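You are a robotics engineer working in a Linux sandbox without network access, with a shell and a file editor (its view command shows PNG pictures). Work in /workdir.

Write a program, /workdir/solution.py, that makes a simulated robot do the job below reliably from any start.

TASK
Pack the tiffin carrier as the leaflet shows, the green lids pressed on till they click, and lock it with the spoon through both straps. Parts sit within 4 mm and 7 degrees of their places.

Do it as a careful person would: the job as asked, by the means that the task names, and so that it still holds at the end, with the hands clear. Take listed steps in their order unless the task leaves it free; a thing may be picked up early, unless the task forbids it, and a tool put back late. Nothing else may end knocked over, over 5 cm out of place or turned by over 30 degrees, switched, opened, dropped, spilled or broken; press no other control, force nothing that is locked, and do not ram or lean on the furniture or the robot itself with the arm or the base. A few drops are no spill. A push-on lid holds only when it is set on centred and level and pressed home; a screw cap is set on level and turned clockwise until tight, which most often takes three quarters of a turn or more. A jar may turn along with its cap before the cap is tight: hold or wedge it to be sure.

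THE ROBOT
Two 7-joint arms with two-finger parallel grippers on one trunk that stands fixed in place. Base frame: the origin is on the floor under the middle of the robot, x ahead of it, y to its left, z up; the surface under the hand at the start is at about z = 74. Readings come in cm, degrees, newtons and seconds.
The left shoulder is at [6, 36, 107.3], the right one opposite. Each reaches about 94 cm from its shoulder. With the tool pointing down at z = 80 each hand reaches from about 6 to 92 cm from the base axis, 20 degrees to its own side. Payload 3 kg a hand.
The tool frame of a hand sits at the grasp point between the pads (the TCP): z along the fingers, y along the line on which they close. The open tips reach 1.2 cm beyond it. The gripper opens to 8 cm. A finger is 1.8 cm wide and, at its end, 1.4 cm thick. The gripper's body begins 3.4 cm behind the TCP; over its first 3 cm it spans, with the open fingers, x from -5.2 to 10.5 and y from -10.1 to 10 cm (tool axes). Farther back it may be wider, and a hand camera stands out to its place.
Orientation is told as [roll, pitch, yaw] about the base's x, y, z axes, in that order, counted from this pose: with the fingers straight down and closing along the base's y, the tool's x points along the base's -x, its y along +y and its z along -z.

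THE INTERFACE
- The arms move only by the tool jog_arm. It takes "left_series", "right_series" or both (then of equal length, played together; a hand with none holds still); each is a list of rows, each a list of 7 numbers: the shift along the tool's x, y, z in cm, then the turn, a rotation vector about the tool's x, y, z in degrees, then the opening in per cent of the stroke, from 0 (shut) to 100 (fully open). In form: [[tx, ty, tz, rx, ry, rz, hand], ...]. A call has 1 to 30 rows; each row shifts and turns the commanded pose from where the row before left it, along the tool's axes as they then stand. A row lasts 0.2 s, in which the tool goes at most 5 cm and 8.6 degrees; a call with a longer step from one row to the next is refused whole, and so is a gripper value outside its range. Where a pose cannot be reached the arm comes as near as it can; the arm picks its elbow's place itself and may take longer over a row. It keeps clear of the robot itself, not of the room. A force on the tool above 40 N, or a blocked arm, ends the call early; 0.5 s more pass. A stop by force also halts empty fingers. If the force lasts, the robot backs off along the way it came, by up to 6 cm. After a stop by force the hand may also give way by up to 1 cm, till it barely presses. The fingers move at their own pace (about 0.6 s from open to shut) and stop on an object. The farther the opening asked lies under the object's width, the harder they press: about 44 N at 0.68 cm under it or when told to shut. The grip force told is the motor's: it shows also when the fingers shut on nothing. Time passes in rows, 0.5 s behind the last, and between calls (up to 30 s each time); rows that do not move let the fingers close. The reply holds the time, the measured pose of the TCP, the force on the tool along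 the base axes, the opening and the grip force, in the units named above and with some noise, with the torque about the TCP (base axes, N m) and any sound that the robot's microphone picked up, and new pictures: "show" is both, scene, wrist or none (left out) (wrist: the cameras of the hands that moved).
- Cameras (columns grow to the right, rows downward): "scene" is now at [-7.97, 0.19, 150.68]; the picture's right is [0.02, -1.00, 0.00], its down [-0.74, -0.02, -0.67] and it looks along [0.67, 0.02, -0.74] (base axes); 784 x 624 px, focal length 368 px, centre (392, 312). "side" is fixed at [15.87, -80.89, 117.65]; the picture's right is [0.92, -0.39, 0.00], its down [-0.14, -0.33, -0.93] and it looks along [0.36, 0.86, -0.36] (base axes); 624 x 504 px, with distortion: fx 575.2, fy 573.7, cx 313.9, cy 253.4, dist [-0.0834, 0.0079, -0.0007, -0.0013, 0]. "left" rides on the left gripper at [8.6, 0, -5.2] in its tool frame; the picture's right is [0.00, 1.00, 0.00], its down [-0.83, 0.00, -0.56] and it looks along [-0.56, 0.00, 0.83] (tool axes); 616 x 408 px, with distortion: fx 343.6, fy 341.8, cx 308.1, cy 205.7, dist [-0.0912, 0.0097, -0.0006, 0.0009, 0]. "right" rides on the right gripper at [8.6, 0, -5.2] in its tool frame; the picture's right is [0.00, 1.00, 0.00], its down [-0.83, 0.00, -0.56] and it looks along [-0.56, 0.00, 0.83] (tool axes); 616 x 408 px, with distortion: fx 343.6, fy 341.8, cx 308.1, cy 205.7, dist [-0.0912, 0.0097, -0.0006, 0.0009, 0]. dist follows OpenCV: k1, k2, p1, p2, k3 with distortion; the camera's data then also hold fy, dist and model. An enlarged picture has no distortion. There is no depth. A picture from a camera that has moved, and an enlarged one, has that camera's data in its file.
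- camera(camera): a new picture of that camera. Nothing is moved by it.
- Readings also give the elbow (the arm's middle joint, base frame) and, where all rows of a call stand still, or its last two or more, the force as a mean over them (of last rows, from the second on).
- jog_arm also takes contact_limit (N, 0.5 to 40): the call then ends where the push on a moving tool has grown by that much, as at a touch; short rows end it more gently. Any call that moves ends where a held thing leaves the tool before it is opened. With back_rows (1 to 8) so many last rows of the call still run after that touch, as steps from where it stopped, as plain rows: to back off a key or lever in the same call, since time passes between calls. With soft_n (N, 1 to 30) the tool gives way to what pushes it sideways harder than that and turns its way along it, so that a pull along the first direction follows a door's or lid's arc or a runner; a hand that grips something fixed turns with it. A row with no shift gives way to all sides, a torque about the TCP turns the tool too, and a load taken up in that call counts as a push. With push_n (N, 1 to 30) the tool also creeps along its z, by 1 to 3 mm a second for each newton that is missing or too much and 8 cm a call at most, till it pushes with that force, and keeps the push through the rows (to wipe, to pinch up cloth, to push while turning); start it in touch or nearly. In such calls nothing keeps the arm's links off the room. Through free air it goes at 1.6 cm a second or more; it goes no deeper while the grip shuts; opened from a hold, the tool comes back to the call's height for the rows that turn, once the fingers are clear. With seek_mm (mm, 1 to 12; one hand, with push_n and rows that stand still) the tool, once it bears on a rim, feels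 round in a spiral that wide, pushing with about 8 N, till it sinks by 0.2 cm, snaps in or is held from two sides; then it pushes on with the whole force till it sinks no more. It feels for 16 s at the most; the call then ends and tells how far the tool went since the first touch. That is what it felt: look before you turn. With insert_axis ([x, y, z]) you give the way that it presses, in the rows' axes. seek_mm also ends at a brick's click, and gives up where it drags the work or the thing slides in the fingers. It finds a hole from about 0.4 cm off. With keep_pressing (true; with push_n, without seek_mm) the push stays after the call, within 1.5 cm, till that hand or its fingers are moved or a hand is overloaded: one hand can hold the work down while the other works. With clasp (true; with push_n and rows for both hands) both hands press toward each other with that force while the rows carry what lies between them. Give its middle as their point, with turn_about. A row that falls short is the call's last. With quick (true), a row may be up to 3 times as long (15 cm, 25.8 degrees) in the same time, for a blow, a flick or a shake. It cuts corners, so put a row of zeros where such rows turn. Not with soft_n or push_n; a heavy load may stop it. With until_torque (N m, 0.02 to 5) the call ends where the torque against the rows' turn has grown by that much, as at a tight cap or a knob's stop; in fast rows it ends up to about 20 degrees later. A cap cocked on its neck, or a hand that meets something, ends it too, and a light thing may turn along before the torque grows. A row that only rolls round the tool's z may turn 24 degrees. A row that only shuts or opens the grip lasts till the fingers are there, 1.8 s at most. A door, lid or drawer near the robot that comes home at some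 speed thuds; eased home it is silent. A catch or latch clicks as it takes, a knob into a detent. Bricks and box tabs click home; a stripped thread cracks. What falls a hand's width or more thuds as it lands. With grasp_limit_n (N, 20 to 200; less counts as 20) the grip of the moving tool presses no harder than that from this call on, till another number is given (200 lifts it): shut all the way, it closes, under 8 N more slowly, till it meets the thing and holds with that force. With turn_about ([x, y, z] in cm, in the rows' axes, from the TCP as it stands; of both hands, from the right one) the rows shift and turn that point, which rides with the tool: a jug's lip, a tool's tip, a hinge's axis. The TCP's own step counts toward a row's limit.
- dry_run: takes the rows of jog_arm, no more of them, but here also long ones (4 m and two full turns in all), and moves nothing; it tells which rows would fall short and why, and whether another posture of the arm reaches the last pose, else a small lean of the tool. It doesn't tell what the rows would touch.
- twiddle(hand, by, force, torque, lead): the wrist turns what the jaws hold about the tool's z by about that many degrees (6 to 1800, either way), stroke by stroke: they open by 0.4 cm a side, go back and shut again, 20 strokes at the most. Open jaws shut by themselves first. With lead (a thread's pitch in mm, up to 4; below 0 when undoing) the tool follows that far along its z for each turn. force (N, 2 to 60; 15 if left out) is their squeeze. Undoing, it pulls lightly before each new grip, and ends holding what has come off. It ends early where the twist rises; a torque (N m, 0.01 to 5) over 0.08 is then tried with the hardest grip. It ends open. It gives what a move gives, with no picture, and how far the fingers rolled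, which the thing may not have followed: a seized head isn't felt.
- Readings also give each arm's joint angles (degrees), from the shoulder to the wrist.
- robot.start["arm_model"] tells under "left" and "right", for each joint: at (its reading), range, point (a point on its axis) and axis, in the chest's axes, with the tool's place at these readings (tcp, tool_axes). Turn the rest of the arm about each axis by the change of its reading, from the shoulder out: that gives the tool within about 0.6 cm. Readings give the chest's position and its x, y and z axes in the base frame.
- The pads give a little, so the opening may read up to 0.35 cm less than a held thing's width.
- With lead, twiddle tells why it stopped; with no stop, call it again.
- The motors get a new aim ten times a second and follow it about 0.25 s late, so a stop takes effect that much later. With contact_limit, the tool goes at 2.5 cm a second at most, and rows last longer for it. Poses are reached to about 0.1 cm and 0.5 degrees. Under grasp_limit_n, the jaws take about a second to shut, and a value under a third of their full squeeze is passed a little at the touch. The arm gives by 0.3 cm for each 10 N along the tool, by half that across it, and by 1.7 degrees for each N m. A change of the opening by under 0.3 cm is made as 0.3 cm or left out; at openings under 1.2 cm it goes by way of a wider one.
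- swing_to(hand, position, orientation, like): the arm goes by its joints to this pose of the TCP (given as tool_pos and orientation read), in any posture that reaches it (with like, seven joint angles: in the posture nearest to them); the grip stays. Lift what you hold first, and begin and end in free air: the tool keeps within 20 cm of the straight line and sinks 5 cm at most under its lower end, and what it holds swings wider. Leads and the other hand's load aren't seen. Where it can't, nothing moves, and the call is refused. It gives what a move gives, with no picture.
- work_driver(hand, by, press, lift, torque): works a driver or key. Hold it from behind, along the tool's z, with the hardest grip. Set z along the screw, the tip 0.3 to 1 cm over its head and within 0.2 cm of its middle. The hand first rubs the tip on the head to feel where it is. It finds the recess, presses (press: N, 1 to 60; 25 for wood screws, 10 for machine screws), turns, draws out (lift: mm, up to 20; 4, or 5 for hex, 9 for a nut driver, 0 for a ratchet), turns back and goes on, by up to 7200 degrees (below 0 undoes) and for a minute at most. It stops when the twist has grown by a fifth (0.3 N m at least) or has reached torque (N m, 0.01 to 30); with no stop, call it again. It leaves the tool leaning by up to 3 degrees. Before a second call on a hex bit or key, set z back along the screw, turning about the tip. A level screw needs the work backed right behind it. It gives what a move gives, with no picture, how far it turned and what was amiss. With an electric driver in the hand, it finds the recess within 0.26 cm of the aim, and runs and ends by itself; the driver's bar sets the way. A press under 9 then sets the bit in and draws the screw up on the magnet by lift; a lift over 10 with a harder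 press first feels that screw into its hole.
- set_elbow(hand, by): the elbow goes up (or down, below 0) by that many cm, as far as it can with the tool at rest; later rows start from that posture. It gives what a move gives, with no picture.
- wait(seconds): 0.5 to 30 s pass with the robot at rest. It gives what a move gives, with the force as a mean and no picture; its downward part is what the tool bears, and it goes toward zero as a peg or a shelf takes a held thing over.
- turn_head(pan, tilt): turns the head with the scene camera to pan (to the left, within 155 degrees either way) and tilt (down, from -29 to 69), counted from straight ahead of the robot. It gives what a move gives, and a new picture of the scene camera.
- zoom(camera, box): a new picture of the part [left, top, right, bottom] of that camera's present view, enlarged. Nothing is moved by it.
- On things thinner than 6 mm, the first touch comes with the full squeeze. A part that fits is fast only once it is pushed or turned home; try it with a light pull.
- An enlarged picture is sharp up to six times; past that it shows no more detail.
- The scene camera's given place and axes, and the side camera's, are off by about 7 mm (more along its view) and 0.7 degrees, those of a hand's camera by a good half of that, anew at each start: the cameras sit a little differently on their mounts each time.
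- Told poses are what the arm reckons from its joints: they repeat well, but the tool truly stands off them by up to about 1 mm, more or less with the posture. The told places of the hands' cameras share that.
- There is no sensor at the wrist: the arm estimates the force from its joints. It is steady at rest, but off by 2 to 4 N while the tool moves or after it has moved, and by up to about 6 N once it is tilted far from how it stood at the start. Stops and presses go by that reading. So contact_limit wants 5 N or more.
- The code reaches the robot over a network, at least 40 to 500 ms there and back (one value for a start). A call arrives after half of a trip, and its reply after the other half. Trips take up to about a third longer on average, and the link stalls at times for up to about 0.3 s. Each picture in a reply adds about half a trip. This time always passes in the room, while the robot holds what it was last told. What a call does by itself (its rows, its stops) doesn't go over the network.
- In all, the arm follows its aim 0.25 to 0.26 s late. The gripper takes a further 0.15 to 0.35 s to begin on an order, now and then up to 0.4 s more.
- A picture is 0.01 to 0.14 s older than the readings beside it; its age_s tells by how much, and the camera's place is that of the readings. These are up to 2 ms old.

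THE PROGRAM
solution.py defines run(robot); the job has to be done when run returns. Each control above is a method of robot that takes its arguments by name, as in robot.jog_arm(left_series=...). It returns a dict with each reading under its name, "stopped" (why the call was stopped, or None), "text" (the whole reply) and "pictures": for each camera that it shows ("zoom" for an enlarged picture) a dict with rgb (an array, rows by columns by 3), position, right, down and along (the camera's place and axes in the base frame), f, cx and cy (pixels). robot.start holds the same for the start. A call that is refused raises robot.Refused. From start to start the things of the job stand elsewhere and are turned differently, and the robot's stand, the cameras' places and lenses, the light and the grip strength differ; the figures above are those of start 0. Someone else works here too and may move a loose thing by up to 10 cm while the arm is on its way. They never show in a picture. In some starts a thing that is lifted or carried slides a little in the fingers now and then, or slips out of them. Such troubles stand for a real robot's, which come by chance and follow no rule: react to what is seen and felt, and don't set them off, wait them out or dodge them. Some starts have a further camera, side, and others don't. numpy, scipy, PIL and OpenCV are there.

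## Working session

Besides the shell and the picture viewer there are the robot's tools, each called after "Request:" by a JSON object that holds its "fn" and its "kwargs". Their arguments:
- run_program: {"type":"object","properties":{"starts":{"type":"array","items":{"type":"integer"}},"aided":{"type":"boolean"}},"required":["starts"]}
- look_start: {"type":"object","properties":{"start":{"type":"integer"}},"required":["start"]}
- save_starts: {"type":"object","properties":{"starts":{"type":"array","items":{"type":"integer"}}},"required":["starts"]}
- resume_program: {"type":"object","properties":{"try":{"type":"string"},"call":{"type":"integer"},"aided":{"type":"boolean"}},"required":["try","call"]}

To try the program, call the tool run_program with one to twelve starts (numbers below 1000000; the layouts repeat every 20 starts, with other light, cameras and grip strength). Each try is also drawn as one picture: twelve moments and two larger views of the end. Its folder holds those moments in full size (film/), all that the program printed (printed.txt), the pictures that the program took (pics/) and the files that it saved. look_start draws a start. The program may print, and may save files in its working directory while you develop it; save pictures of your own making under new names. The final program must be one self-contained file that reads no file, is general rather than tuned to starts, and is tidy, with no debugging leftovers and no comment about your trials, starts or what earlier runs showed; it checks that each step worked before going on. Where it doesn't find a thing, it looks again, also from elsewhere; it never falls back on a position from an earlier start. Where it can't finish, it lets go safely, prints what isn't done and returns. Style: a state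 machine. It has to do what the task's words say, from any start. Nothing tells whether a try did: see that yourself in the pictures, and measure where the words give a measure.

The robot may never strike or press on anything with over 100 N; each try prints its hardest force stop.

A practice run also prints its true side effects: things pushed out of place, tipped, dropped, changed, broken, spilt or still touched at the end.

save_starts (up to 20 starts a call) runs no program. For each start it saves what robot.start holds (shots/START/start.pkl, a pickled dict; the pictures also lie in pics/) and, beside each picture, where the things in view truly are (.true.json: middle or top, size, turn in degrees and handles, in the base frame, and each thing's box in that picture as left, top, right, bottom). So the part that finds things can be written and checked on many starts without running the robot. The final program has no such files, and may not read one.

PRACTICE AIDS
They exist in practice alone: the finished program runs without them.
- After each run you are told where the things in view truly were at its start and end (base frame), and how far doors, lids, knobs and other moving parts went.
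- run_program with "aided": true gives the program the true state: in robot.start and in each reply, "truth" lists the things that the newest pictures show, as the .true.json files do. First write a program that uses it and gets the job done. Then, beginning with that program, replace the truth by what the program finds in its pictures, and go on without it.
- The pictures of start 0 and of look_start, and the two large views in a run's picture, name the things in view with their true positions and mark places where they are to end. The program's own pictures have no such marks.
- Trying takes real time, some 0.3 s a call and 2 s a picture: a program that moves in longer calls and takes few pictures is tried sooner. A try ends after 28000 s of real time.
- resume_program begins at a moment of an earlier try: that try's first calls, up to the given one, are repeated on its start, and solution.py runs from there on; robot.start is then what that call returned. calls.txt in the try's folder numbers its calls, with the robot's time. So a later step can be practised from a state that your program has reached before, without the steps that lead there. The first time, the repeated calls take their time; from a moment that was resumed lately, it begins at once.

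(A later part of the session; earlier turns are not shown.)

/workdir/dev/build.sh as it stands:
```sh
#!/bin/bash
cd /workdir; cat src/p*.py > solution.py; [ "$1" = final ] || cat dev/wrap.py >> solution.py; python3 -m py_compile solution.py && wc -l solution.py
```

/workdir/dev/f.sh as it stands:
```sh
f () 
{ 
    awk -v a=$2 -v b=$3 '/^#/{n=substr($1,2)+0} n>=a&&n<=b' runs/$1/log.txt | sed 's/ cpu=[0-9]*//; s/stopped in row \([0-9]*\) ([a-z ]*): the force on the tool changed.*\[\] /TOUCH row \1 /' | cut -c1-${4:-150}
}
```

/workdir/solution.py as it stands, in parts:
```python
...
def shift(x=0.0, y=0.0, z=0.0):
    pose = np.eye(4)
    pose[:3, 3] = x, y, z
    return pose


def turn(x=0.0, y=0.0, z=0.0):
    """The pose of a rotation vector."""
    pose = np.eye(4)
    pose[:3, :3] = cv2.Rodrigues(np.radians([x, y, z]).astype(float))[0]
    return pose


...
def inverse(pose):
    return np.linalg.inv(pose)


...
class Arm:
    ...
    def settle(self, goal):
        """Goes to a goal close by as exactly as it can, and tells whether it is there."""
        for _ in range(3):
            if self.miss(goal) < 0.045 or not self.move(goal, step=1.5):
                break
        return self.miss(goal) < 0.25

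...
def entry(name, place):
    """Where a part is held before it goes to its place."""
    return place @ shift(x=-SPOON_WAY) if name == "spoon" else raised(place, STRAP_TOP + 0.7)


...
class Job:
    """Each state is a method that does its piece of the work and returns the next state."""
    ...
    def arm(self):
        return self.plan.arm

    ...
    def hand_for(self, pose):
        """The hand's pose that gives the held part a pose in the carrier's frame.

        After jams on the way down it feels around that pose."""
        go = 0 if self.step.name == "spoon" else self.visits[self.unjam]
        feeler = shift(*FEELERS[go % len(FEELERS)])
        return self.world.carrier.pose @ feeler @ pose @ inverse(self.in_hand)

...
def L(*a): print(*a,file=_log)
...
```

Request:
{"fn": "run_program", "kwargs": {"starts": [117,118,119,108], "aided": true}}

```text
start 117: the program ran to its end; ended at 1163 s after 561 calls; force stops 0; side effects: none; picture: runs/036_start117/film.png
truly, at the start (base frame, cm): tiffin carrier frame middle [52.6, -11.7, 83.3], turned 4.0 degrees; rice tin middle [40.7, 5.1, 77.0], turned -89.0 degrees; small inner plate middle [57.5, -44.3, 75.2], turned -114.0 degrees; empty tiffin tin middle [40.5, 21.5, 77.0], turned -89.0 degrees; empty tiffin tin middle [56.3, 5.3, 77.0], turned -89.0 degrees; tiffin lid middle [56.1, 21.7, 75.6], turned -89.0 degrees; tiffin handle middle [60.8, -28.9, 77.3], turned -90.0 degrees; long locking spoon middle [38.3, -35.8, 75.7], turned -90.0 degrees; chutney pot middle [45.3, -24.7, 75.7], turned -90.0 degrees; small white idli middle [46.8, -39.7, 75.5], turned -90.0 degrees; chutney pot middle [45.3, -32.2, 75.7], turned -90.0 degrees; small white idli middle [46.8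, -47.2, 75.5], turned -90.0 degrees; green pot lid middle [53.1, -24.7, 74.9], turned -90.0 degrees; green pot lid middle [72.2, -39.4, 74.5], turned -143.0 degrees; lunch tray middle [49.8, -35.7, 74.9], turned -90.0 degrees; tin tray middle [48.4, 13.4, 74.7], turned -89.0 degrees
truly, at the end (base frame, cm): tiffin carrier frame middle [52.7, -11.9, 83.3], turned 7.0 degrees; rice tin middle [52.7, -12.0, 77.0], turned 7.0 degrees; small inner plate middle [52.6, -12.1, 78.0], turned -2.0 degrees; empty tiffin tin middle [52.7, -11.9, 86.2], turned 7.0 degrees; empty tiffin tin middle [52.7, -12.0, 81.6], turned 7.0 degrees; tiffin lid middle [52.7, -11.9, 89.4], turned -82.0 degrees; tiffin handle middle [52.8, -11.9, 93.7], turned -173.0 degrees; long locking spoon middle [50.6, -12.3, 91.1], turned -173.0 degrees; chutney pot middle [50.2, -12.2, 80.9], turned 172.0 degrees; small white idli middle [50.2, -12.3, 85.3], turned -143.0 degrees; chutney pot middle [55.2, -11.8, 80.9], turned 127.0 degrees; small white idli middle [55.3, -11.5, 85.3], turned -173.0 degrees; green pot lid middle [50.2, -12.2, 82.3], turned -39.0 degrees; green pot lid middle [55.2, -11.7, 82.3], turned 132.0 degrees; yellow t-shirt middle [55.4, 66.7, 76.8], its own corners (two of the hem, then the upper outer ends) [[53.1, 61.6, 74.1], [47.6, 71.8, 74.2], [47.2, 71.1, 74.2], [60.1, 64.3, 74.1]], the middle of its top edge [61.2, 71.5, 74.5], 19% lying open
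inject -3.6 0.00; The carrier is packed and locked.
t=1163 cpu=115 calls=561

start 118: the program ran to its end; ended at 1325 s after 639 calls; force stops 0; side effects: none; picture: runs/036_start118/film.png
truly, at the start (base frame, cm): tiffin carrier frame middle [67.6, -8.5, 83.3], turned 8.0 degrees; rice tin middle [51.8, 8.9, 77.0], turned -90.0 degrees; small inner plate middle [69.0, -44.5, 75.2], turned -90.0 degrees; empty tiffin tin middle [51.9, 25.3, 77.0], turned -90.0 degrees; empty tiffin tin middle [67.4, 8.7, 77.0], turned -90.0 degrees; tiffin lid middle [65.2, 25.3, 75.6], turned 94.0 degrees; tiffin handle middle [70.8, -28.9, 77.3], turned -90.0 degrees; long locking spoon middle [48.3, -35.8, 75.7], turned -90.0 degrees; chutney pot middle [55.3, -24.7, 75.7], turned -90.0 degrees; small white idli middle [56.8, -39.7, 75.5], turned -90.0 degrees; chutney pot middle [55.3, -32.2, 75.7], turned -90.0 degrees; small white idli middle [56.8, -47.2, 75.5], turned -90.0 degrees; green pot lid middle [63.1, -24.7, 74.9], turned -90.0 degrees; green pot lid middle [63.1, -32.2, 74.9], turned -90.0 degrees; tin tray middle [59.6, 17.0, 74.7], turned -90.0 degrees; lunch tray middle [59.8, -35.7, 74.9], turned -90.0 degrees
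truly, at the end (base frame, cm): tiffin carrier frame middle [67.8, -8.3, 83.3], turned 2.0 degrees; rice tin middle [67.8, -8.2, 77.0], turned -178.0 degrees; small inner plate middle [67.9, -8.3, 78.0], turned 29.0 degrees; empty tiffin tin middle [67.8, -8.3, 86.2], turned 1.0 degrees; empty tiffin tin middle [67.8, -8.3, 81.6], turned -179.0 degrees; tiffin lid middle [67.7, -8.3, 89.4], turned 95.0 degrees; tiffin handle middle [67.8, -8.3, 93.7], turned -179.0 degrees; long locking spoon middle [65.3, -8.3, 91.1], turned -179.0 degrees; chutney pot middle [65.3, -8.3, 80.9], turned 168.0 degrees; small white idli middle [70.5, -8.2, 85.3], turned 31.0 degrees; chutney pot middle [70.2, -8.3, 80.9], turned 121.0 degrees; small white idli middle [65.3, -8.4, 85.3], turned -179.0 degrees; green pot lid middle [65.3, -8.3, 82.2], turned 169.0 degrees; green pot lid middle [70.2, -8.3, 82.2], turned -58.0 degrees
The empty tin slipped out of the hand.
search empty tin #130; The empty tin slipped out of the hand.
search empty tin #371; The spoon slipped out of the hand.
search spoon #583; inject 5.1 0.00; The carrier is packed and locked.
t=1325 cpu=139 calls=639

start 119: the program ran to its end; ended at 1160 s after 638 calls; force stops 0; side effects: none; picture: runs/036_start119/film.png
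truly, at the start (base frame, cm): tiffin carrier frame middle [61.8, -2.5, 83.3], turned -142.0 degrees; rice tin middle [50.0, 19.2, 77.0], turned -95.0 degrees; small inner plate middle [68.8, -36.9, 75.2], turned 174.0 degrees; empty tiffin tin middle [51.5, 35.6, 77.0], turned -95.0 degrees; empty tiffin tin middle [65.5, 17.8, 77.0], turned -95.0 degrees; tiffin lid middle [67.1, 34.1, 75.6], turned -95.0 degrees; tiffin handle middle [70.4, -22.3, 77.3], turned -88.0 degrees; long locking spoon middle [48.1, -29.9, 75.7], turned -88.0 degrees; chutney pot middle [54.8, -18.6, 75.7], turned -88.0 degrees; small white idli middle [56.6, -29.4, 75.5], turned 59.0 degrees; chutney pot middle [64.6, -26.6, 75.7], turned -15.0 degrees; small white idli middle [56.9, -41.0, 75.5], turned -88.0 degrees; green pot lid middle [62.5, -18.3, 74.9], turned -88.0 degrees; green pot lid middle [80.6, -31.2, 74.5], turned 18.0 degrees; lunch tray middle [59.6, -29.4, 74.9], turned -88.0 degrees; tin tray middle [58.5, 26.7, 74.7], turned -95.0 degrees
truly, at the end (base frame, cm): tiffin carrier frame middle [61.7, -2.2, 83.3], turned -146.0 degrees; rice tin middle [61.7, -2.3, 77.0], turned 34.0 degrees; small inner plate middle [61.7, -2.3, 78.0], turned 146.0 degrees; empty tiffin tin middle [61.6, -2.3, 86.2], turned -147.0 degrees; empty tiffin tin middle [61.6, -2.3, 81.6], turned -147.0 degrees; tiffin lid middle [61.6, -2.2, 89.4], turned 148.0 degrees; tiffin handle middle [61.7, -2.2, 93.7], turned -146.0 degrees; long locking spoon middle [59.8, -3.3, 91.1], turned -146.0 degrees; chutney pot middle [63.7, -1.0, 80.9], turned 21.0 degrees; small white idli middle [63.7, -1.0, 85.3], turned -102.0 degrees; chutney pot middle [59.6, -3.6, 80.9], turned -169.0 degrees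; small white idli middle [59.5, -3.8, 85.3], turned -145.0 degrees; green pot lid middle [63.7, -1.0, 82.2], turned 20.0 degrees; green pot lid middle [59.6, -3.6, 82.3], turned -142.0 degrees
set_aside inner plate #98; The chutney pot slipped out of the hand.
search chutney pot #195; The handle did not go home.
inject 5.0 0.00; The carrier is packed and locked.
t=1160 cpu=118 calls=638

start 108: the program ran to its end; ended at 1272 s after 616 calls; force stops 0; side effects: none; picture: runs/036_start108/film.png
truly, at the start (base frame, cm): tiffin carrier frame middle [62.3, -6.0, 83.3], turned 21.0 degrees; rice tin middle [52.2, 14.0, 77.0], turned -92.0 degrees; small inner plate middle [69.0, -44.5, 75.2], turned -90.0 degrees; empty tiffin tin middle [52.9, 30.4, 77.0], turned -92.0 degrees; empty tiffin tin middle [67.7, 13.3, 77.0], turned -92.0 degrees; tiffin lid middle [68.9, 28.1, 75.6], turned 6.0 degrees; tiffin handle middle [70.8, -28.9, 77.3], turned -90.0 degrees; long locking spoon middle [48.3, -35.8, 75.7], turned -90.0 degrees; chutney pot middle [55.3, -24.7, 75.7], turned -90.0 degrees; small white idli middle [56.8, -39.7, 75.5], turned -90.0 degrees; chutney pot middle [80.7, -40.8, 75.3], turned 10.0 degrees; small white idli middle [56.8, -47.2, 75.5], turned -90.0 degrees; green pot lid middle [63.1, -24.7, 74.9], turned -90.0 degrees; green pot lid middle [63.1, -32.2, 74.9], turned -90.0 degrees; lunch tray middle [59.8, -35.7, 74.9], turned -90.0 degrees; tin tray middle [60.3, 21.8, 74.7], turned -92.0 degrees
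truly, at the end (base frame, cm): tiffin carrier frame middle [62.5, -6.4, 83.3], turned 20.0 degrees; rice tin middle [62.5, -6.4, 77.0], turned -160.0 degrees; small inner plate middle [62.7, -6.3, 78.0], turned 145.0 degrees; empty tiffin tin middle [62.4, -6.3, 86.2], turned 20.0 degrees; empty tiffin tin middle [62.4, -6.4, 81.6], turned -160.0 degrees; tiffin lid middle [62.4, -6.2, 89.4], turned 13.0 degrees; tiffin handle middle [62.5, -6.4, 93.7], turned -160.0 degrees; long locking spoon middle [60.5, -7.1, 91.1], turned -160.0 degrees; chutney pot middle [64.8, -5.7, 80.9], turned -170.0 degrees; small white idli middle [60.1, -7.2, 85.3], turned -131.0 degrees; chutney pot middle [60.0, -7.4, 80.9], turned -164.0 degrees; small white idli middle [64.8, -5.4, 85.3], turned 20.0 degrees; green pot lid middle [60.0, -7.4, 82.2], turned -175.0 degrees; green pot lid middle [64.8, -5.7, 82.2], turned -39.0 degrees
The rice tin slipped out of the hand.
search rice tin #59; search inner plate #118; inject -3.7 0.00; The carrier is packed and locked.
t=1272 cpu=128 calls=616
```

```bash
cd /workdir && for s in 117 118 119 108; do echo == $s; awk '/INJECT/{p=1} p' runs/036_start$s/log.txt | sed 's/ cpu=[0-9]*//; s/stopped in row \([0-9]*\) ([a-z ]*): the force on the tool changed.*\[\] /TOUCH row \1 /' | cut -c1-150 | head -8; done; echo; awk '/AIM_SPOON/{p=1} p' runs/035_start108/log.txt | head -0; ls runs/032_start108/ ; cat runs/032_start108/printed.txt; source dev/f.sh; f 036_start118 120 140;  f 036_start118 365 380; f 036_start118 575 595
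```

```text
== 117
   INJECT yaw -3.6 dy 0.00
#544 t=1124 THREAD spoon
   feel 0.01 miss 0.09 F [-3.1, 1.4, 0.6]
   feel 0.02 miss 0.09 F [-2.6, 3.0, 0.1]
   feel 0.02 miss 0.02 F [-3.7, 3.1, -0.1]
#551 t=1140 RELEASE spoon
   grip 4.2 4.22 0.0 F [-2.6, 1.7, 1.3]
#555 t=1150 INSPECT spoon
== 118
   INJECT yaw 5.1 dy 0.00
#622 t=1286 THREAD spoon
   feel 0.03 miss 0.10 F [-0.5, 0.7, 1.3]
   feel 0.01 miss 0.04 F [-0.9, 1.8, 2.1]
   feel -0.02 miss 0.06 F [-0.9, 2.5, 1.4]
#629 t=1303 RELEASE spoon
   grip 4.2 4.21 0.0 F [-0.5, 2.2, 1.8]
#633 t=1312 INSPECT spoon
== 119
   INJECT yaw 5.0 dy 0.00
#621 t=1125 THREAD spoon
   feel -0.02 miss 0.07 F [2.6, -1.6, -1.5]
   feel 0.05 miss 0.08 F [1.0, -1.5, -0.4]
   feel 0.01 miss 0.08 F [2.0, -1.5, -1.8]
#628 t=1140 RELEASE spoon
   grip 4.2 4.21 0.0 F [2.0, 0.1, -0.4]
#632 t=1149 INSPECT spoon
== 108
   INJECT yaw -3.7 dy 0.00
#599 t=1233 THREAD spoon
   feel -0.03 miss 0.03 F [-0.9, -0.6, 0.3]
   feel 0.03 miss 0.08 F [-1.5, 0.3, -2.1]
   feel 0.03 miss 0.06 F [-2.3, 1.2, -2.3]
#606 t=1250 RELEASE spoon
   grip 4.2 4.22 0.1 F [0.1, -1.3, -1.9]
#610 t=1260 INSPECT spoon

calls.txt
film
film.png
pics
printed.txt
solution.py
The empty tin slipped out of the hand.
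The spoon did not go home.
The spoon did not go home.
The spoon did not go home.
The spoon slipped out of the hand.
Not done: spoon
#120 t=269 GRASP empty tin
   feel -0.04 miss 0.05 F [0.0, 0.0, 0.4]
   grip 0.0 0.32 44.2 F [-0.2, -0.2, 0.2]
#126 t=281 LIFT empty tin
#127 t=283 CARRY empty tin
     #128 jog_arm stopped in row 5 (left hand): the held thing left the tool; the commanded pose is now the  [] F [0.8, 0.9, -0.1] [62.12, 8.78, 99.15
     #128 SLIDE empty tin carry [-0.1,-8.6,20.0,0.0,-2.1] w 0.0 z 99
#128 t=285 RECOVER empty tin
   grip 1.6 1.6 0.0 F [0.2, 1.0, 0.0]
#130 t=289 CHOOSE empty tin
#130 t=289 SEARCH empty tin
   fallen ['p32l', 'p33l'] empty tin [0.67,0.67,0.67] [59.0,8.9,74.3] tilt 0 err[0.06,0.15,-0.06] yaw-0.7
#137 t=299 CHOOSE empty tin
   plan left cost 0.0  lean 0 [59.0,8.9,74.3] yaw -96 place [0.0,0.0,5.0] 180
#137 t=299 APPROACH empty tin
   loc p34l empty tin L0.66 q0.66 n463 d [-0.2,-0.05,0.06] 0.1 err[0.09,-0.05,0.0] yaw-0.6 
   loc p34l carrier L0.55 q0.55 n559 d [-0.03,-0.13,0.0] -0.4 err[-0.12,0.07,0.0] yaw-1.0 
   loc p35l empty tin L0.71 q0.71 n774 d [-0.06,0.06,-0.07] -0.1 err[0.02,-0.11,-0.07] yaw-0.7 
#368 t=776 LIFT empty tin
     #369 jog_arm stopped in row 8 (left hand): the held thing left the tool; the commanded pose is now the  [] F [0.5, -0.5, -1.1] [57.24, 25.13, 83.
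#369 t=779 RECOVER empty tin
   grip 1.6 1.6 0.2 F [0.4, -0.6, -1.1]
#371 t=784 CHOOSE empty tin
#371 t=784 SEARCH empty tin
   fallen ['p75l', 'p76l'] empty tin [0.64,0.64,0.64] [52.8,25.2,74.4] tilt 0 err[-0.03,0.01,-0.05] yaw-0.1
#378 t=795 CHOOSE empty tin
   plan left cost 0.0  lean 0 [52.8,25.2,74.4] yaw -90 place [0.0,0.0,9.6] 0
#378 t=795 APPROACH empty tin
   loc p77l empty tin L0.64 q0.64 n465 d [-0.02,-0.11,0.04] 0.0 err[0.08,-0.01,-0.0] yaw-0.1 
   loc p77l tiffin lid L0.59 q0.87 n146 d [0.04,0.02,-0.0] -0.0 err[0.08,-0.11,0.0] 
   loc p78l empty tin L0.70 q0.70 n767 d [-0.06,0.09,-0.11] 0.0 err[-0.01,-0.08,-0.11] yaw-0.0 
#579 t=1200 LIFT spoon
#580 t=1203 CARRY spoon
     #581 jog_arm stopped in row 6 (right hand): the held thing left the tool; the commanded pose is now the [] F [-0.5, 1.1, 0.1] [48.31, -43.52, 99.
     #581 SLIDE spoon carry [16.5,0.1,18.8,4.0,-2.9] w 0.0 z 99
#581 t=1205 RECOVER spoon
   grip 4.2 4.21 0.2 F [-0.5, 1.2, 0.1]
#583 t=1209 CHOOSE spoon
#583 t=1209 SEARCH spoon
   fallen ['p111r', 'p112r'] spoon [0.89,0.89,0.54] [47.8,-53.4,74.8] tilt 6 err[0.15,-0.12,0.06] yaw-0.6 TILT2
#590 t=1220 CHOOSE spoon
   plan right cost 0.8  lean -9 [47.8,-53.4,74.8] yaw 86 place [-9.7,0.0,16.78] 0
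#590 t=1220 APPROACH spoon
   loc p113r spoon L0.90 q0.90 n223 d [0.05,0.04,0.0] -0.0 err[0.11,-0.07,0.06] yaw-0.6 TILT2 
   loc p114r spoon L0.90 q0.90 n406 d [0.09,0.0,-0.01] 0.1 err[0.11,0.02,0.05] yaw-0.6 TILT2 
```

```bash
cd /workdir && cat > dev/inject.py <<'EOF'

# ======== injected spoon misaim ========
_thread=Job.thread
def _th(self):
    k=self.visits[self.thread]; rng=np.random.default_rng(int(abs(self.link.robot.start['left_tool_pos'][0])*100)+k)
    if k<=2:
        pitch=rng.choice([-1,1])*rng.uniform(2.5,4.5) if k==1 else 0.0
        dy=0.0 if k==1 else rng.choice([-1,1])*rng.uniform(0.35,0.7)
        L('   INJECT pitch %.1f dy %.2f'%(pitch,dy)); print('inject %.1f %.2f'%(pitch,dy),end='; ')
        p=shift(15.8,0,0.6); self.in_hand=self.in_hand@shift(y=dy)@p@turn(y=pitch)@inverse(p)
        self.arm.settle(self.hand_for(entry('spoon',self.plan.place)))
    return _thread(self)
Job.thread=_th
EOF
dev/build.sh && cat dev/inject.py >> solution.py
```

```text
2171 solution.py
```

Request:
{"fn": "run_program", "kwargs": {"starts": [120,121,122,123,108], "aided": true}}

```text
start 120: the program ran to its end; ended at 1364 s after 647 calls; force stops 0; side effects: none; picture: runs/037_start120/film.png
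truly, at the start (base frame, cm): tiffin carrier frame middle [61.7, 0.0, 83.3], turned 105.0 degrees; rice tin middle [46.0, 21.1, 77.0], turned -93.0 degrees; small inner plate middle [64.0, -34.5, 75.2], turned -90.0 degrees; empty tiffin tin middle [46.8, 37.5, 77.0], turned -93.0 degrees; empty tiffin tin middle [63.9, 20.8, 77.0], turned -77.0 degrees; tiffin lid middle [62.9, 39.1, 75.6], turned -175.0 degrees; tiffin handle middle [65.8, -18.9, 77.3], turned -90.0 degrees; long locking spoon middle [43.3, -25.8, 75.7], turned -90.0 degrees; chutney pot middle [50.3, -14.7, 75.7], turned -90.0 degrees; small white idli middle [51.8, -29.7, 75.5], turned -90.0 degrees; chutney pot middle [50.3, -22.2, 75.7], turned -90.0 degrees; small white idli middle [51.8, -37.2, 75.5], turned -90.0 degrees; green pot lid middle [58.1, -14.7, 74.9], turned -90.0 degrees; green pot lid middle [73.5, -23.9, 74.5], turned -95.0 degrees; tin tray middle [54.2, 28.9, 74.7], turned -93.0 degrees; lunch tray middle [54.8, -25.7, 74.9], turned -90.0 degrees
truly, at the end (base frame, cm): tiffin carrier frame middle [62.4, -1.9, 83.3], turned 106.0 degrees; rice tin middle [62.3, -1.9, 77.0], turned -75.0 degrees; small inner plate middle [62.4, -1.8, 78.0], turned -44.0 degrees; empty tiffin tin middle [62.3, -1.8, 81.6], turned 106.0 degrees; empty tiffin tin middle [62.4, -1.9, 86.2], turned -74.0 degrees; tiffin lid middle [62.4, -2.0, 89.4], turned 36.0 degrees; tiffin handle middle [62.3, -2.0, 93.7], turned -74.0 degrees; long locking spoon middle [62.8, -4.0, 91.1], turned -74.0 degrees; chutney pot middle [62.9, -4.3, 80.9], turned -89.0 degrees; small white idli middle [61.6, 0.6, 85.3], turned 136.0 degrees; chutney pot middle [61.6, 0.6, 80.9], turned -60.0 degrees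; small white idli middle [63.1, -4.3, 85.3], turned -74.0 degrees; green pot lid middle [61.7, 0.6, 82.3], turned -132.0 degrees; green pot lid middle [62.9, -4.3, 82.2], turned 3.0 degrees; yellow t-shirt middle [60.4, 76.7, 76.8], its own corners (two of the hem, then the upper outer ends) [[58.1, 71.6, 74.1], [52.6, 81.8, 74.2], [52.2, 81.1, 74.2], [65.1, 74.3, 74.1]], the middle of its top edge [66.2, 81.5, 74.5], 19% lying open
inject -3.8 0.00; The spoon did not go home.
inject 0.0 -0.65; The spoon did not go home.
The carrier is packed and locked.
t=1364 cpu=132 calls=647

start 121: the program ran to its end; ended at 1323 s after 687 calls; force stops 0; side effects: none; picture: runs/037_start121/film.png
truly, at the start (base frame, cm): tiffin carrier frame middle [55.1, -2.6, 83.3], turned -175.0 degrees; rice tin middle [43.0, 14.4, 77.0], turned -89.0 degrees; small inner plate middle [59.0, -39.5, 75.2], turned -90.0 degrees; empty tiffin tin middle [42.7, 30.8, 77.0], turned -89.0 degrees; empty tiffin tin middle [58.6, 14.7, 77.0], turned -89.0 degrees; tiffin lid middle [58.3, 31.1, 75.6], turned -89.0 degrees; tiffin handle middle [60.8, -23.9, 77.3], turned -90.0 degrees; long locking spoon middle [38.3, -30.8, 75.7], turned -90.0 degrees; chutney pot middle [45.3, -19.7, 75.7], turned -90.0 degrees; small white idli middle [46.8, -34.7, 75.5], turned -90.0 degrees; chutney pot middle [71.6, -34.5, 75.3], turned 140.0 degrees; small white idli middle [46.8, -42.2, 75.5], turned -90.0 degrees; green pot lid middle [53.1, -19.7, 74.9], turned -90.0 degrees; green pot lid middle [53.4, -30.2, 74.9], turned -113.0 degrees; tin tray middle [50.7, 22.8, 74.7], turned -89.0 degrees; lunch tray middle [49.8, -30.7, 74.9], turned -90.0 degrees
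truly, at the end (base frame, cm): tiffin carrier frame middle [57.9, -2.4, 83.3], turned -174.0 degrees; rice tin middle [57.8, -2.5, 77.0], turned 6.0 degrees; small inner plate middle [57.9, -2.5, 78.0], turned -57.0 degrees; empty tiffin tin middle [57.8, -2.4, 86.2], turned 6.0 degrees; empty tiffin tin middle [57.8, -2.6, 81.6], turned -174.0 degrees; tiffin lid middle [57.7, -2.5, 89.4], turned -53.0 degrees; tiffin handle middle [57.8, -2.4, 93.7], turned -174.0 degrees; long locking spoon middle [55.7, -2.7, 91.1], turned -173.0 degrees; chutney pot middle [55.4, -2.8, 80.9], turned 171.0 degrees; small white idli middle [60.1, -2.1, 85.3], turned 36.0 degrees; chutney pot middle [60.3, -2.4, 80.9], turned 131.0 degrees; small white idli middle [55.1, -2.8, 85.3], turned 7.0 degrees; green pot lid middle [60.3, -2.4, 82.2], turned -7.0 degrees; green pot lid middle [55.4, -2.8, 82.3], turned 74.0 degrees; yellow t-shirt middle [55.4, 71.7, 76.8], its own corners (two of the hem, then the upper outer ends) [[53.1, 66.6, 74.1], [47.6, 76.8, 74.2], [47.2, 76.1, 74.2], [60.1, 69.3, 74.1]], the middle of its top edge [61.2, 76.5, 74.5], 19% lying open
search rice tin #45; search inner plate #102; inject 3.6 0.00; The spoon did not go home.
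inject 0.0 -0.57; The spoon did not go home.
The spoon did not go home.
The carrier is packed and locked.
t=1323 cpu=137 calls=687

start 122: the program ran to its end; ended at 1260 s after 655 calls; force stops 1, the hardest at 42 N; side effects: none; picture: runs/037_start122/film.png
truly, at the start (base frame, cm): tiffin carrier frame middle [54.8, -4.2, 83.3], turned 79.0 degrees; rice tin middle [45.5, 16.1, 77.0], turned -95.0 degrees; small inner plate middle [63.0, -39.3, 75.2], turned -89.0 degrees; empty tiffin tin middle [46.9, 32.4, 77.0], turned -95.0 degrees; empty tiffin tin middle [61.0, 14.7, 77.0], turned -95.0 degrees; tiffin lid middle [60.5, 32.8, 75.6], turned 98.0 degrees; tiffin handle middle [64.5, -23.7, 77.3], turned -89.0 degrees; long locking spoon middle [42.2, -31.0, 75.7], turned -89.0 degrees; chutney pot middle [49.0, -19.7, 75.7], turned -89.0 degrees; small white idli middle [50.7, -34.7, 75.5], turned -89.0 degrees; chutney pot middle [54.8, -27.1, 75.7], turned 32.0 degrees; small white idli middle [50.9, -42.2, 75.5], turned -89.0 degrees; green pot lid middle [56.8, -19.6, 74.9], turned -89.0 degrees; green pot lid middle [74.8, -31.0, 74.5], turned 60.0 degrees; lunch tray middle [53.7, -30.7, 74.9], turned -89.0 degrees; tin tray middle [53.9, 23.6, 74.7], turned -95.0 degrees
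truly, at the end (base frame, cm): tiffin carrier frame middle [53.8, -9.2, 83.3], turned 80.0 degrees; rice tin middle [53.9, -9.1, 77.0], turned -101.0 degrees; small inner plate middle [53.8, -9.0, 78.0], turned -71.0 degrees; empty tiffin tin middle [53.9, -9.2, 86.2], turned -100.0 degrees; empty tiffin tin middle [53.9, -9.1, 81.6], turned -101.0 degrees; tiffin lid middle [53.8, -9.3, 89.4], turned -123.0 degrees; tiffin handle middle [53.9, -9.3, 93.7], turned -100.0 degrees; long locking spoon middle [53.4, -11.4, 91.1], turned -100.0 degrees; chutney pot middle [54.5, -6.6, 80.9], turned -115.0 degrees; small white idli middle [54.3, -6.6, 85.3], turned 110.0 degrees; chutney pot middle [53.4, -11.5, 80.9], turned 52.0 degrees; small white idli middle [53.5, -11.5, 85.3], turned -100.0 degrees; green pot lid middle [53.4, -11.5, 82.2], turned 35.0 degrees; green pot lid middle [54.5, -6.6, 82.2], turned 139.0 degrees; yellow t-shirt middle [60.4, 71.7, 76.8], its own corners (two of the hem, then the upper outer ends) [[58.1, 66.6, 74.1], [52.6, 76.8, 74.2], [52.2, 76.1, 74.2], [65.1, 69.3, 74.1]], the middle of its top edge [66.2, 76.5, 74.5], 19% lying open
inject -4.4 0.00; The spoon did not go home.
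inject 0.0 -0.45; The spoon did not go home.
The carrier is packed and locked.
t=1260 cpu=137 calls=655

start 123: the program ran to its end; ended at 1161 s after 642 calls; force stops 0; side effects: none; picture: runs/037_start123/film.png
truly, at the start (base frame, cm): tiffin carrier frame middle [50.1, -17.9, 83.3], turned 94.0 degrees; rice tin middle [36.5, 2.4, 77.0], turned -93.0 degrees; small inner plate middle [54.0, -54.5, 75.2], turned -90.0 degrees; empty tiffin tin middle [37.3, 18.8, 77.0], turned -93.0 degrees; empty tiffin tin middle [52.1, 1.6, 77.0], turned -93.0 degrees; tiffin lid middle [52.8, 18.0, 75.6], turned -93.0 degrees; tiffin handle middle [57.3, -39.7, 77.3], turned -103.0 degrees; long locking spoon middle [33.3, -45.8, 75.7], turned -90.0 degrees; chutney pot middle [40.3, -34.7, 75.7], turned -90.0 degrees; small white idli middle [44.0, -50.6, 75.5], turned -179.0 degrees; chutney pot middle [40.3, -42.2, 75.7], turned -90.0 degrees; small white idli middle [41.8, -57.2, 75.5], turned -90.0 degrees; green pot lid middle [48.1, -34.7, 74.9], turned -90.0 degrees; green pot lid middle [48.7, -43.2, 74.9], turned -70.0 degrees; lunch tray middle [44.8, -45.7, 74.9], turned -90.0 degrees; tin tray middle [44.7, 10.2, 74.7], turned -93.0 degrees
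truly, at the end (base frame, cm): tiffin carrier frame middle [50.0, -17.7, 83.3], turned 92.0 degrees; rice tin middle [50.1, -17.8, 77.0], turned -88.0 degrees; small inner plate middle [50.3, -17.9, 78.0], turned 15.0 degrees; empty tiffin tin middle [50.1, -17.9, 86.2], turned -87.0 degrees; empty tiffin tin middle [50.1, -17.8, 81.6], turned -88.0 degrees; tiffin lid middle [50.1, -17.8, 89.4], turned 178.0 degrees; tiffin handle middle [50.0, -17.6, 93.7], turned -88.0 degrees; long locking spoon middle [50.1, -20.0, 91.6], turned -87.0 degrees; chutney pot middle [50.2, -20.2, 80.9], turned -103.0 degrees; small white idli middle [50.2, -20.6, 85.3], turned -132.0 degrees; chutney pot middle [50.0, -15.2, 80.9], turned -117.0 degrees; small white idli middle [50.0, -15.4, 85.3], turned -88.0 degrees; green pot lid middle [50.0, -15.2, 82.3], turned -118.0 degrees; green pot lid middle [50.2, -20.2, 82.2], turned 143.0 degrees; yellow t-shirt middle [50.4, 56.7, 76.8], its own corners (two of the hem, then the upper outer ends) [[48.1, 51.6, 74.1], [42.6, 61.8, 74.2], [42.2, 61.1, 74.2], [55.1, 54.3, 74.1]], the middle of its top edge [56.2, 61.5, 74.5], 19% lying open; lunch tray middle [44.8, -45.7, 74.9], turned -90.0 degrees
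search rice tin #44; search inner plate #110; The tiffin lid did not go home.
The handle did not go home.
inject 3.0 0.00; slide spoon #632; The carrier is packed and locked.
t=1161 cpu=125 calls=642

start 108: the program ran to its end; ended at 1568 s after 773 calls; force stops 0; side effects: none; picture: runs/037_start108/film.png
truly, at the start (base frame, cm): tiffin carrier frame middle [62.3, -6.0, 83.3], turned 21.0 degrees; rice tin middle [52.2, 14.0, 77.0], turned -92.0 degrees; small inner plate middle [69.0, -44.5, 75.2], turned -90.0 degrees; empty tiffin tin middle [52.9, 30.4, 77.0], turned -92.0 degrees; empty tiffin tin middle [67.7, 13.3, 77.0], turned -92.0 degrees; tiffin lid middle [68.9, 28.1, 75.6], turned 6.0 degrees; tiffin handle middle [70.8, -28.9, 77.3], turned -90.0 degrees; long locking spoon middle [48.3, -35.8, 75.7], turned -90.0 degrees; chutney pot middle [55.3, -24.7, 75.7], turned -90.0 degrees; small white idli middle [56.8, -39.7, 75.5], turned -90.0 degrees; chutney pot middle [80.7, -40.8, 75.3], turned 10.0 degrees; small white idli middle [56.8, -47.2, 75.5], turned -90.0 degrees; green pot lid middle [63.1, -24.7, 74.9], turned -90.0 degrees; green pot lid middle [63.1, -32.2, 74.9], turned -90.0 degrees; lunch tray middle [59.8, -35.7, 74.9], turned -90.0 degrees; tin tray middle [60.3, 21.8, 74.7], turned -92.0 degrees
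truly, at the end (base frame, cm): tiffin carrier frame middle [61.4, -6.4, 83.3], turned 17.0 degrees; rice tin middle [61.5, -6.4, 77.0], turned -163.0 degrees; small inner plate middle [61.7, -6.5, 78.0], turned -132.0 degrees; empty tiffin tin middle [61.5, -6.4, 86.2], turned 17.0 degrees; empty tiffin tin middle [61.5, -6.4, 81.6], turned -163.0 degrees; tiffin lid middle [61.4, -6.5, 89.4], turned -104.0 degrees; tiffin handle middle [61.4, -6.5, 93.7], turned -163.0 degrees; long locking spoon middle [59.3, -7.1, 91.1], turned -163.0 degrees; chutney pot middle [63.9, -5.8, 80.9], turned 3.0 degrees; small white idli middle [59.2, -7.1, 85.3], turned -134.0 degrees; chutney pot middle [59.0, -7.1, 80.9], turned -166.0 degrees; small white idli middle [64.0, -5.7, 85.3], turned 16.0 degrees; green pot lid middle [59.0, -7.1, 82.2], turned -175.0 degrees; green pot lid middle [63.9, -5.8, 82.2], turned -41.0 degrees
The tiffin lid slipped out of the hand.
search tiffin lid #472; inject -3.1 0.00; The spoon did not go home.
inject 0.0 0.55; The spoon did not go home.
The spoon did not go home.
The spoon did not go home.
set_aside spoon #716; The carrier is packed and locked.
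t=1568 cpu=168 calls=773
```

```bash
cd /workdir && for s in 122 108; do echo == $s; awk '/INJECT/{p=1} p' runs/037_start$s/log.txt | sed 's/ cpu=[0-9]*//; s/stopped in row \([0-9]*\) ([a-z ]*): the force on the tool changed.*\[\] /TOUCH row \1 /' | grep -v lookout | cut -c1-150 | head -110; done
```

```text
== 122
   INJECT pitch -4.4 dy 0.00
     #561 SLIDE spoon aim_spoon [0.0,0.0,-0.0,5.0,-0.2] w 2.85 z 93
#563 t=1080 THREAD spoon
   feel 0.01 miss 0.07 F [2.8, -1.3, -2.3]
   feel -0.05 miss 0.08 F [2.2, -2.0, -5.4]
#569 t=1092 UNJAM spoon
   loc p107r carrier L0.39 q0.39 n652 d [-1.91,-0.05,0.02] 0.8 err[-0.03,0.18,0.02] yaw-0.0 TILT3 NOT FOUND
   loc p108r carrier L0.39 q0.39 n652 d [-4.82,-0.04,0.01] 0.6 err[0.02,0.13,0.01] yaw-0.2 TILT3 
#573 t=1099 RELEASE spoon
   grip 4.2 4.15 0.1 F [2.5, 0.6, -1.9]
#577 t=1110 INSPECT spoon
   loc p109r carrier L0.48 q0.48 n699 d [-0.7,0.07,-0.02] -0.3 err[-0.08,-0.15,-0.0] yaw-0.6 
   loc p110r carrier L0.55 q0.55 n710 d [0.12,-0.06,0.0] 0.4 err[0.0,-0.04,-0.0] yaw-0.1 
   free ['p109r', 'p110r'] spoon L0.63 d [-1.46,0.06,-0.19] [2.3,-1.3,-0.3] err[-0.03,0.09,0.08] yaw-0.5 TILT1 tip [6.12,-0.07,0.19]
#582 t=1117 CHOOSE spoon
   plan right cost 0.2  lean -18 [51.7,-20.7,90.6] yaw 79 place [-9.7,0.0,16.78] 0
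#584 t=1121 GRASP spoon
   feel 0.02 miss 0.07 F [2.0, -3.0, -3.3]
   grip 0.0 2.85 34.8 F [2.0, -3.0, -3.3]
#590 t=1133 LIFT spoon
   loc p111r carrier L0.55 q0.55 n578 d [-0.02,-0.09,0.01] -0.7 err[0.07,-0.09,-0.01] yaw-0.9 
   loc p112r carrier L0.55 q0.55 n496 d [-0.02,-0.07,-0.0] -0.6 err[0.05,-0.08,-0.02] yaw-0.8 
   loc p113r carrier L0.54 q0.54 n446 d [-0.05,-0.13,-0.01] -0.9 err[0.1,-0.12,-0.03] yaw-1.1 
   loc p114r carrier L0.55 q0.55 n417 d [-0.07,-0.11,-0.01] -0.8 err[0.08,-0.14,-0.03] yaw-1.0 
   loc p115r carrier L0.49 q0.49 n352 d [-0.14,-0.16,-0.01] -1.0 err[0.11,-0.22,-0.03] yaw-1.2 
#600 t=1148 CARRY spoon
   loc p116r carrier L0.60 q0.60 n512 d [-0.01,-0.05,0.01] 0.3 err[0.03,-0.08,-0.0] yaw0.1 
#603 t=1153 ALIGN spoon
#605 t=1158 AIM_SPOON spoon
   loc p117L carrier L0.51 q0.51 n501 d [-0.16,0.06,0.0] -0.1 err[-0.06,-0.21,0.0] yaw-0.0 
   free ['p117L', 'p118L'] spoon L0.73 d [-0.27,0.1,0.11] [-0.7,0.3,-0.0] err[-0.12,-0.19,0.13] yaw0.1 TILT1 tip [-8.46,-0.04,0.11]
   INJECT pitch 0.0 dy -0.45
#618 t=1180 THREAD spoon
   feel 0.16 miss 0.16 F [3.7, -4.9, -3.0]
#621 t=1185 UNJAM spoon
   loc p120r carrier L0.51 q0.51 n363 d [0.54,-0.26,-0.04] -1.1 err[0.05,-0.24,-0.03] yaw-0.8 
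#623 t=1188 ALIGN spoon
#623 t=1188 AIM_SPOON spoon
   loc p121L carrier L0.51 q0.51 n478 d [0.58,-0.14,-0.0] -0.5 err[-0.06,-0.18,0.0] yaw-0.2 
   free ['p121L', 'p122L'] spoon L0.73 d [0.06,0.47,-0.0] [-0.5,-0.1,-0.0] err[-0.14,-0.08,0.08] yaw0.1 TILT1 tip [-8.85,0.38,0.06]
#628 t=1200 AIM_SPOON spoon
   loc p123L carrier L0.52 q0.52 n1021 d [0.12,-0.15,0.03] -0.2 err[-0.01,-0.13,0.03] yaw-0.4 
   free ['p123L', 'p124L'] spoon L0.72 d [-0.14,-0.03,0.01] [-0.5,0.1,0.1] err[-0.17,-0.27,0.07] yaw0.2 tip [-8.5,0.07,-0.04]
#638 t=1224 THREAD spoon
   feel 0.02 miss 0.05 F [3.8, -0.6, -2.1]
   feel -0.03 miss 0.06 F [3.3, -2.6, -3.1]
   feel 0.01 miss 0.03 F [3.2, 0.0, -2.9]
#645 t=1239 RELEASE spoon
   grip 4.2 4.25 0.0 F [2.3, -0.8, -2.0]
#649 t=1249 INSPECT spoon
   loc p127r carrier L0.53 q0.53 n681 d [0.2,-0.06,-0.04] -0.5 err[-0.08,-0.12,-0.0] yaw-0.6 
   loc p128r carrier L0.58 q0.58 n721 d [0.1,-0.07,-0.01] 0.4 err[0.0,-0.04,-0.01] yaw-0.2 
   free ['p127r', 'p128r'] spoon L0.58 d [0.09,-0.05,-0.11] [1.0,-0.4,0.6] err[0.02,0.15,-0.07] yaw0.2 tip [7.69,0.11,0.01]
#654 t=1256 CHOOSE 
#654 t=1256 FINISH 
== 108
   INJECT pitch -3.1 dy 0.00
#592 t=1207 THREAD spoon
   feel -0.01 miss 0.05 F [-0.1, -1.1, -1.8]
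   feel 0.05 miss 0.07 F [-1.1, -1.3, -4.6]
#598 t=1220 UNJAM spoon
   loc p114r carrier L0.47 q0.47 n675 d [-2.44,0.11,0.02] 0.1 err[-0.09,0.01,0.02] yaw0.4 TILT2 
#600 t=1223 RELEASE spoon
   grip 4.2 4.22 0.0 F [-0.8, -0.4, -1.1]
#604 t=1234 INSPECT spoon
   loc p115r carrier L0.57 q0.57 n725 d [-0.33,-0.04,-0.04] -0.1 err[-0.09,-0.12,-0.02] yaw0.3 
   loc p116r carrier L0.55 q0.55 n689 d [-0.07,0.04,0.0] -0.0 err[-0.17,-0.1,-0.01] yaw0.3 
   free ['p115r', 'p116r'] spoon L0.63 d [-1.15,-0.09,-0.16] [-0.9,-1.1,-0.1] err[0.1,0.01,0.01] yaw-0.8 TILT1 tip [6.44,-0.1,0.17]
#609 t=1242 CHOOSE spoon
   plan left cost 0.4  lean -9 [49.3,-10.0,90.6] yaw 16 place [-9.7,0.0,16.78] 0
#612 t=1253 GRASP spoon
   feel -0.02 miss 0.03 F [0.0, -0.1, 0.9]
   grip 0.0 2.82 45.1 F [-0.6, -0.3, 0.9]
#618 t=1266 LIFT spoon
   loc p117l carrier L0.50 q0.50 n464 d [0.11,-0.07,0.01] -0.5 err[0.04,-0.14,-0.04] yaw-0.2 
   loc p118l carrier L0.56 q0.56 n416 d [0.08,-0.1,0.01] -0.4 err[0.01,-0.18,-0.03] yaw-0.2 
   loc p119l carrier L0.57 q0.57 n320 d [-0.11,-0.1,0.03] -0.2 err[-0.17,-0.23,-0.01] yaw0.0 
   loc p120l carrier L0.52 q0.52 n200 d [0.05,-0.15,0.04] -0.5 err[-0.0,-0.23,-0.0] yaw-0.3 
   loc p121l carrier L0.48 q0.48 n149 d [0.09,-0.13,0.05] -0.1 err[0.03,-0.21,0.01] yaw0.2 
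#628 t=1282 CARRY spoon
     #630 SLIDE spoon carry [0.0,-0.0,0.1,7.0,-0.4] w 2.8 z 103
   loc p122l carrier L0.56 q0.56 n554 d [0.15,-0.13,0.05] 0.0 err[0.09,-0.19,0.0] yaw0.2 
#631 t=1288 ALIGN spoon
#633 t=1294 AIM_SPOON spoon
   loc p123R carrier L0.59 q0.59 n402 d [0.04,0.05,-0.02] -0.1 err[-0.03,-0.17,-0.01] yaw0.1 
   free ['p123R', 'p124R'] spoon L0.75 d [-0.07,0.04,0.13] [2.0,0.8,0.0] err[-0.01,-0.1,0.61] yaw-0.3 TILT8 tip [-8.51,-0.0,-0.12]
#640 t=1305 AIM_SPOON spoon
   loc p125R carrier L0.61 q0.61 n527 d [-0.06,-0.03,-0.01] -0.1 err[-0.07,-0.2,-0.02] yaw0.1 
   free ['p125R', 'p126R'] spoon L0.79 d [-0.14,0.04,0.09] [2.7,0.2,0.1] err[-0.18,-0.12,0.42] yaw-0.8 TILT6 tip [-8.32,-0.01,0.02]
     #646 SLIDE spoon aim_spoon [-0.0,0.1,-0.0,-5.0,0.2] w 2.8 z 92
   INJECT pitch 0.0 dy 0.55
#651 t=1326 THREAD spoon
   feel 0.16 miss 0.16 F [-4.3, -1.1, 0.9]
#654 t=1330 UNJAM spoon
   loc p128l carrier L0.43 q0.43 n145 d [0.98,-0.18,0.02] 0.1 err[0.13,-0.22,0.0] yaw-0.6 
#656 t=1333 ALIGN spoon
#656 t=1333 AIM_SPOON spoon
   loc p129R carrier L0.61 q0.61 n524 d [0.86,-0.1,-0.0] 0.6 err[-0.0,-0.18,-0.02] yaw-0.2 
   free ['p129R', 'p130R'] spoon L0.81 d [0.04,-0.59,-0.03] [2.3,-0.3,0.1] err[-0.05,-0.12,0.3] yaw0.4 TILT3 tip [-9.15,-0.42,0.08]
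#661 t=1342 AIM_SPOON spoon
   loc p131R carrier L0.62 q0.62 n543 d [0.08,-0.04,-0.0] -0.4 err[-0.01,-0.17,-0.02] yaw-0.3 
   free ['p131R', 'p132R'] spoon L0.82 d [-0.02,-0.02,0.05] [1.6,-0.1,-0.0] err[-0.04,-0.12,0.24] yaw-0.3 TILT1 tip [-8.46,-0.18,0.07]
     #669 SLIDE spoon aim_spoon [0.1,-0.1,-0.0,-3.0,-1.1] w 2.8 z 92
#670 t=1359 THREAD spoon
   feel -0.02 miss 0.10 F [-0.4, 1.0, 1.7]
     #675 SLIDE spoon thread [-0.1,-0.0,-0.3,3.0,0.4] w 2.8 z 92
   feel 0.09 miss 0.13 F [-4.8, -0.6, 1.1]
#676 t=1372 UNJAM spoon
   loc p135l carrier L0.53 q0.53 n452 d [0.93,-0.01,-0.0] -0.1 err[0.01,-0.1,-0.03] yaw-0.2 
   loc p136l carrier L0.56 q0.56 n394 d [0.72,0.02,0.02] 0.3 err[-0.2,-0.13,-0.0] yaw0.2 
   loc p137l carrier L0.52 q0.52 n287 d [0.9,-0.09,0.01] -0.6 err[0.01,-0.18,-0.01] yaw-0.7 
     #683 SLIDE spoon unjam [0.0,-0.0,0.2,-1.0,0.0] w 2.8 z 92
   loc p138l carrier L0.45 q0.45 n189 d [0.94,-0.06,0.02] -0.2 err[0.04,-0.14,-0.0] yaw-0.3 
   loc p139l carrier L0.52 q0.52 n130 d [0.98,-0.15,0.03] -0.6 err[0.1,-0.22,0.0] yaw-0.7 
#686 t=1389 ALIGN spoon
#686 t=1389 AIM_SPOON spoon
   loc p140R carrier L0.55 q0.55 n623 d [0.9,-0.08,0.02] -0.3 err[0.01,-0.17,-0.0] yaw-0.4 
   free ['p140R', 'p141R'] spoon L0.75 d [-0.1,0.2,-0.14] [1.3,-1.2,-0.5] err[-0.29,-0.03,0.18] yaw-0.6 TILT1 tip [-9.13,0.08,0.28]
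#692 t=1399 AIM_SPOON spoon
   loc p142R carrier L0.61 q0.61 n533 d [0.32,-0.0,-0.01] -0.1 err[-0.0,-0.19,-0.02] yaw-0.3 
   free ['p142R', 'p143R'] spoon L0.80 d [0.13,-0.11,0.05] [0.9,0.0,0.5] err[-0.09,-0.07,0.26] yaw-0.7 TILT2 tip [-8.59,-0.04,-0.07]
#700 t=1415 THREAD spoon
   feel 0.02 miss 0.03 F [-1.7, -0.2, 0.2]
     #704 SLIDE spoon thread [0.2,0.1,-0.5,1.0,0.2] w 2.77 z 92
   feel 0.14 miss 0.20 F [-4.7, -1.1, -0.4]
#706 t=1428 UNJAM spoon
   loc p146l carrier L0.52 q0.52 n426 d [0.46,-0.0,-0.02] -0.4 err[0.06,-0.17,-0.04] yaw-0.6 
   loc p147l carrier L0.53 q0.53 n360 d [0.47,-0.03,-0.01] -0.5 err[0.07,-0.19,-0.02] yaw-0.6 
     #711 SLIDE spoon unjam [0.1,0.1,0.2,-2.0,0.5] w 2.75 z 92
   loc p148l carrier L0.49 q0.49 n250 d [0.46,0.0,0.0] -0.3 err[0.06,-0.16,-0.02] yaw-0.5 
     #713 SLIDE spoon unjam [-0.1,-0.2,-0.7,7.0,0.1] w 2.7 z 92
   loc p149l carrier L0.42 q0.42 n200 d [0.44,-0.08,0.01] -0.6 err[0.06,-0.24,-0.01] yaw-0.7 
   loc p150l carrier L0.43 q0.43 n115 d [0.54,-0.08,0.02] -0.5 err[0.16,-0.21,0.0] yaw-0.7 
#716 t=1445 SET_ASIDE spoon
     #722 jog_arm TOUCH row 3 F [-1.7, 0.1, 2.4] [50.64, 12.01, 76.25]
     #723 jog_arm TOUCH row 3 F [-0.6, -0.4, 3.2] [50.64, 12.02, 76.25]
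   feel 0.88 miss 0.88 F [-0.6, -0.4, 3.2]
   grip 4.2 4.18 0.1 F [-0.7, -1.5, 5.6]
#725 t=1470 CHOOSE spoon
   plan left cost 2.4  lean -9 [50.5,12.0,74.4] yaw 0 place [-9.7,0.0,16.78] 0
#725 t=1470 APPROACH spoon
   loc p151l spoon L0.85 q0.85 n217 d [0.07,0.01,0.0] 0.6 err[0.14,-0.02,0.5] yaw-0.4 TILT2 
   loc p151l carrier L0.48 q0.48 n633 d [0.36,0.16,0.01] -0.6 err[-0.09,-0.04,-0.0] yaw-0.8 
   loc p152l spoon L0.83 q0.83 n398 d [0.04,-0.0,-0.01] -0.0 err[0.18,-0.03,0.49] yaw-0.4 TILT2 
#730 t=1477 GRASP spoon
   feel 0.06 miss 0.07 F [0.2, -0.8, 2.0]
   grip 0.0 2.88 45.1 F [0.6, -0.9, 2.1]
#735 t=1487 LIFT spoon
#736 t=1490 CARRY spoon
     #738 SLIDE spoon carry [0.1,-0.0,0.2,2.0,0.6] w 2.85 z 103
   loc p153l carrier L0.55 q0.55 n392 d [0.08,-0.25,0.0] 0.5 err[0.06,-0.25,-0.0] yaw-0.3 
#739 t=1496 ALIGN spoon
#741 t=1502 AIM_SPOON spoon
   loc p154R carrier L0.44 q0.44 n399 d [0.04,0.09,-0.01] -1.2 err[-0.0,-0.18,-0.01] yaw-1.5 
   free ['p154R', 'p155R'] spoon L0.82 d [-0.26,-0.06,0.43] [1.0,4.4,0.6] err[-0.0,-0.07,1.54] yaw0.5 TILT4 tip [-8.75,0.02,-0.93]
#747 t=1511 AIM_SPOON spoon
     #748 SLIDE spoon aim_spoon [-0.0,0.0,-0.1,-3.0,-0.2] w 2.85 z 92
   loc p156R carrier L0.44 q0.44 n652 d [0.01,-0.01,0.03] 0.4 err[-0.01,-0.11,0.01] yaw0.1 
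   free ['p156R', 'p157R'] spoon L0.78 d [-0.18,0.17,-0.1] [0.6,-0.2,-0.5] err[-0.21,-0.07,0.24] yaw-0.8 TILT2 tip [-8.22,-0.13,-0.1]
#756 t=1529 THREAD spoon
   feel 0.04 miss 0.05 F [-1.2, -0.2, 1.5]
   feel -0.02 miss 0.08 F [-1.8, 1.2, 0.8]
   feel -0.03 miss 0.07 F [-1.9, 1.1, 4.5]
#763 t=1545 RELEASE spoon
   grip 4.2 4.24 0.1 F [-0.7, -0.1, 1.4]
#767 t=1555 INSPECT spoon
```

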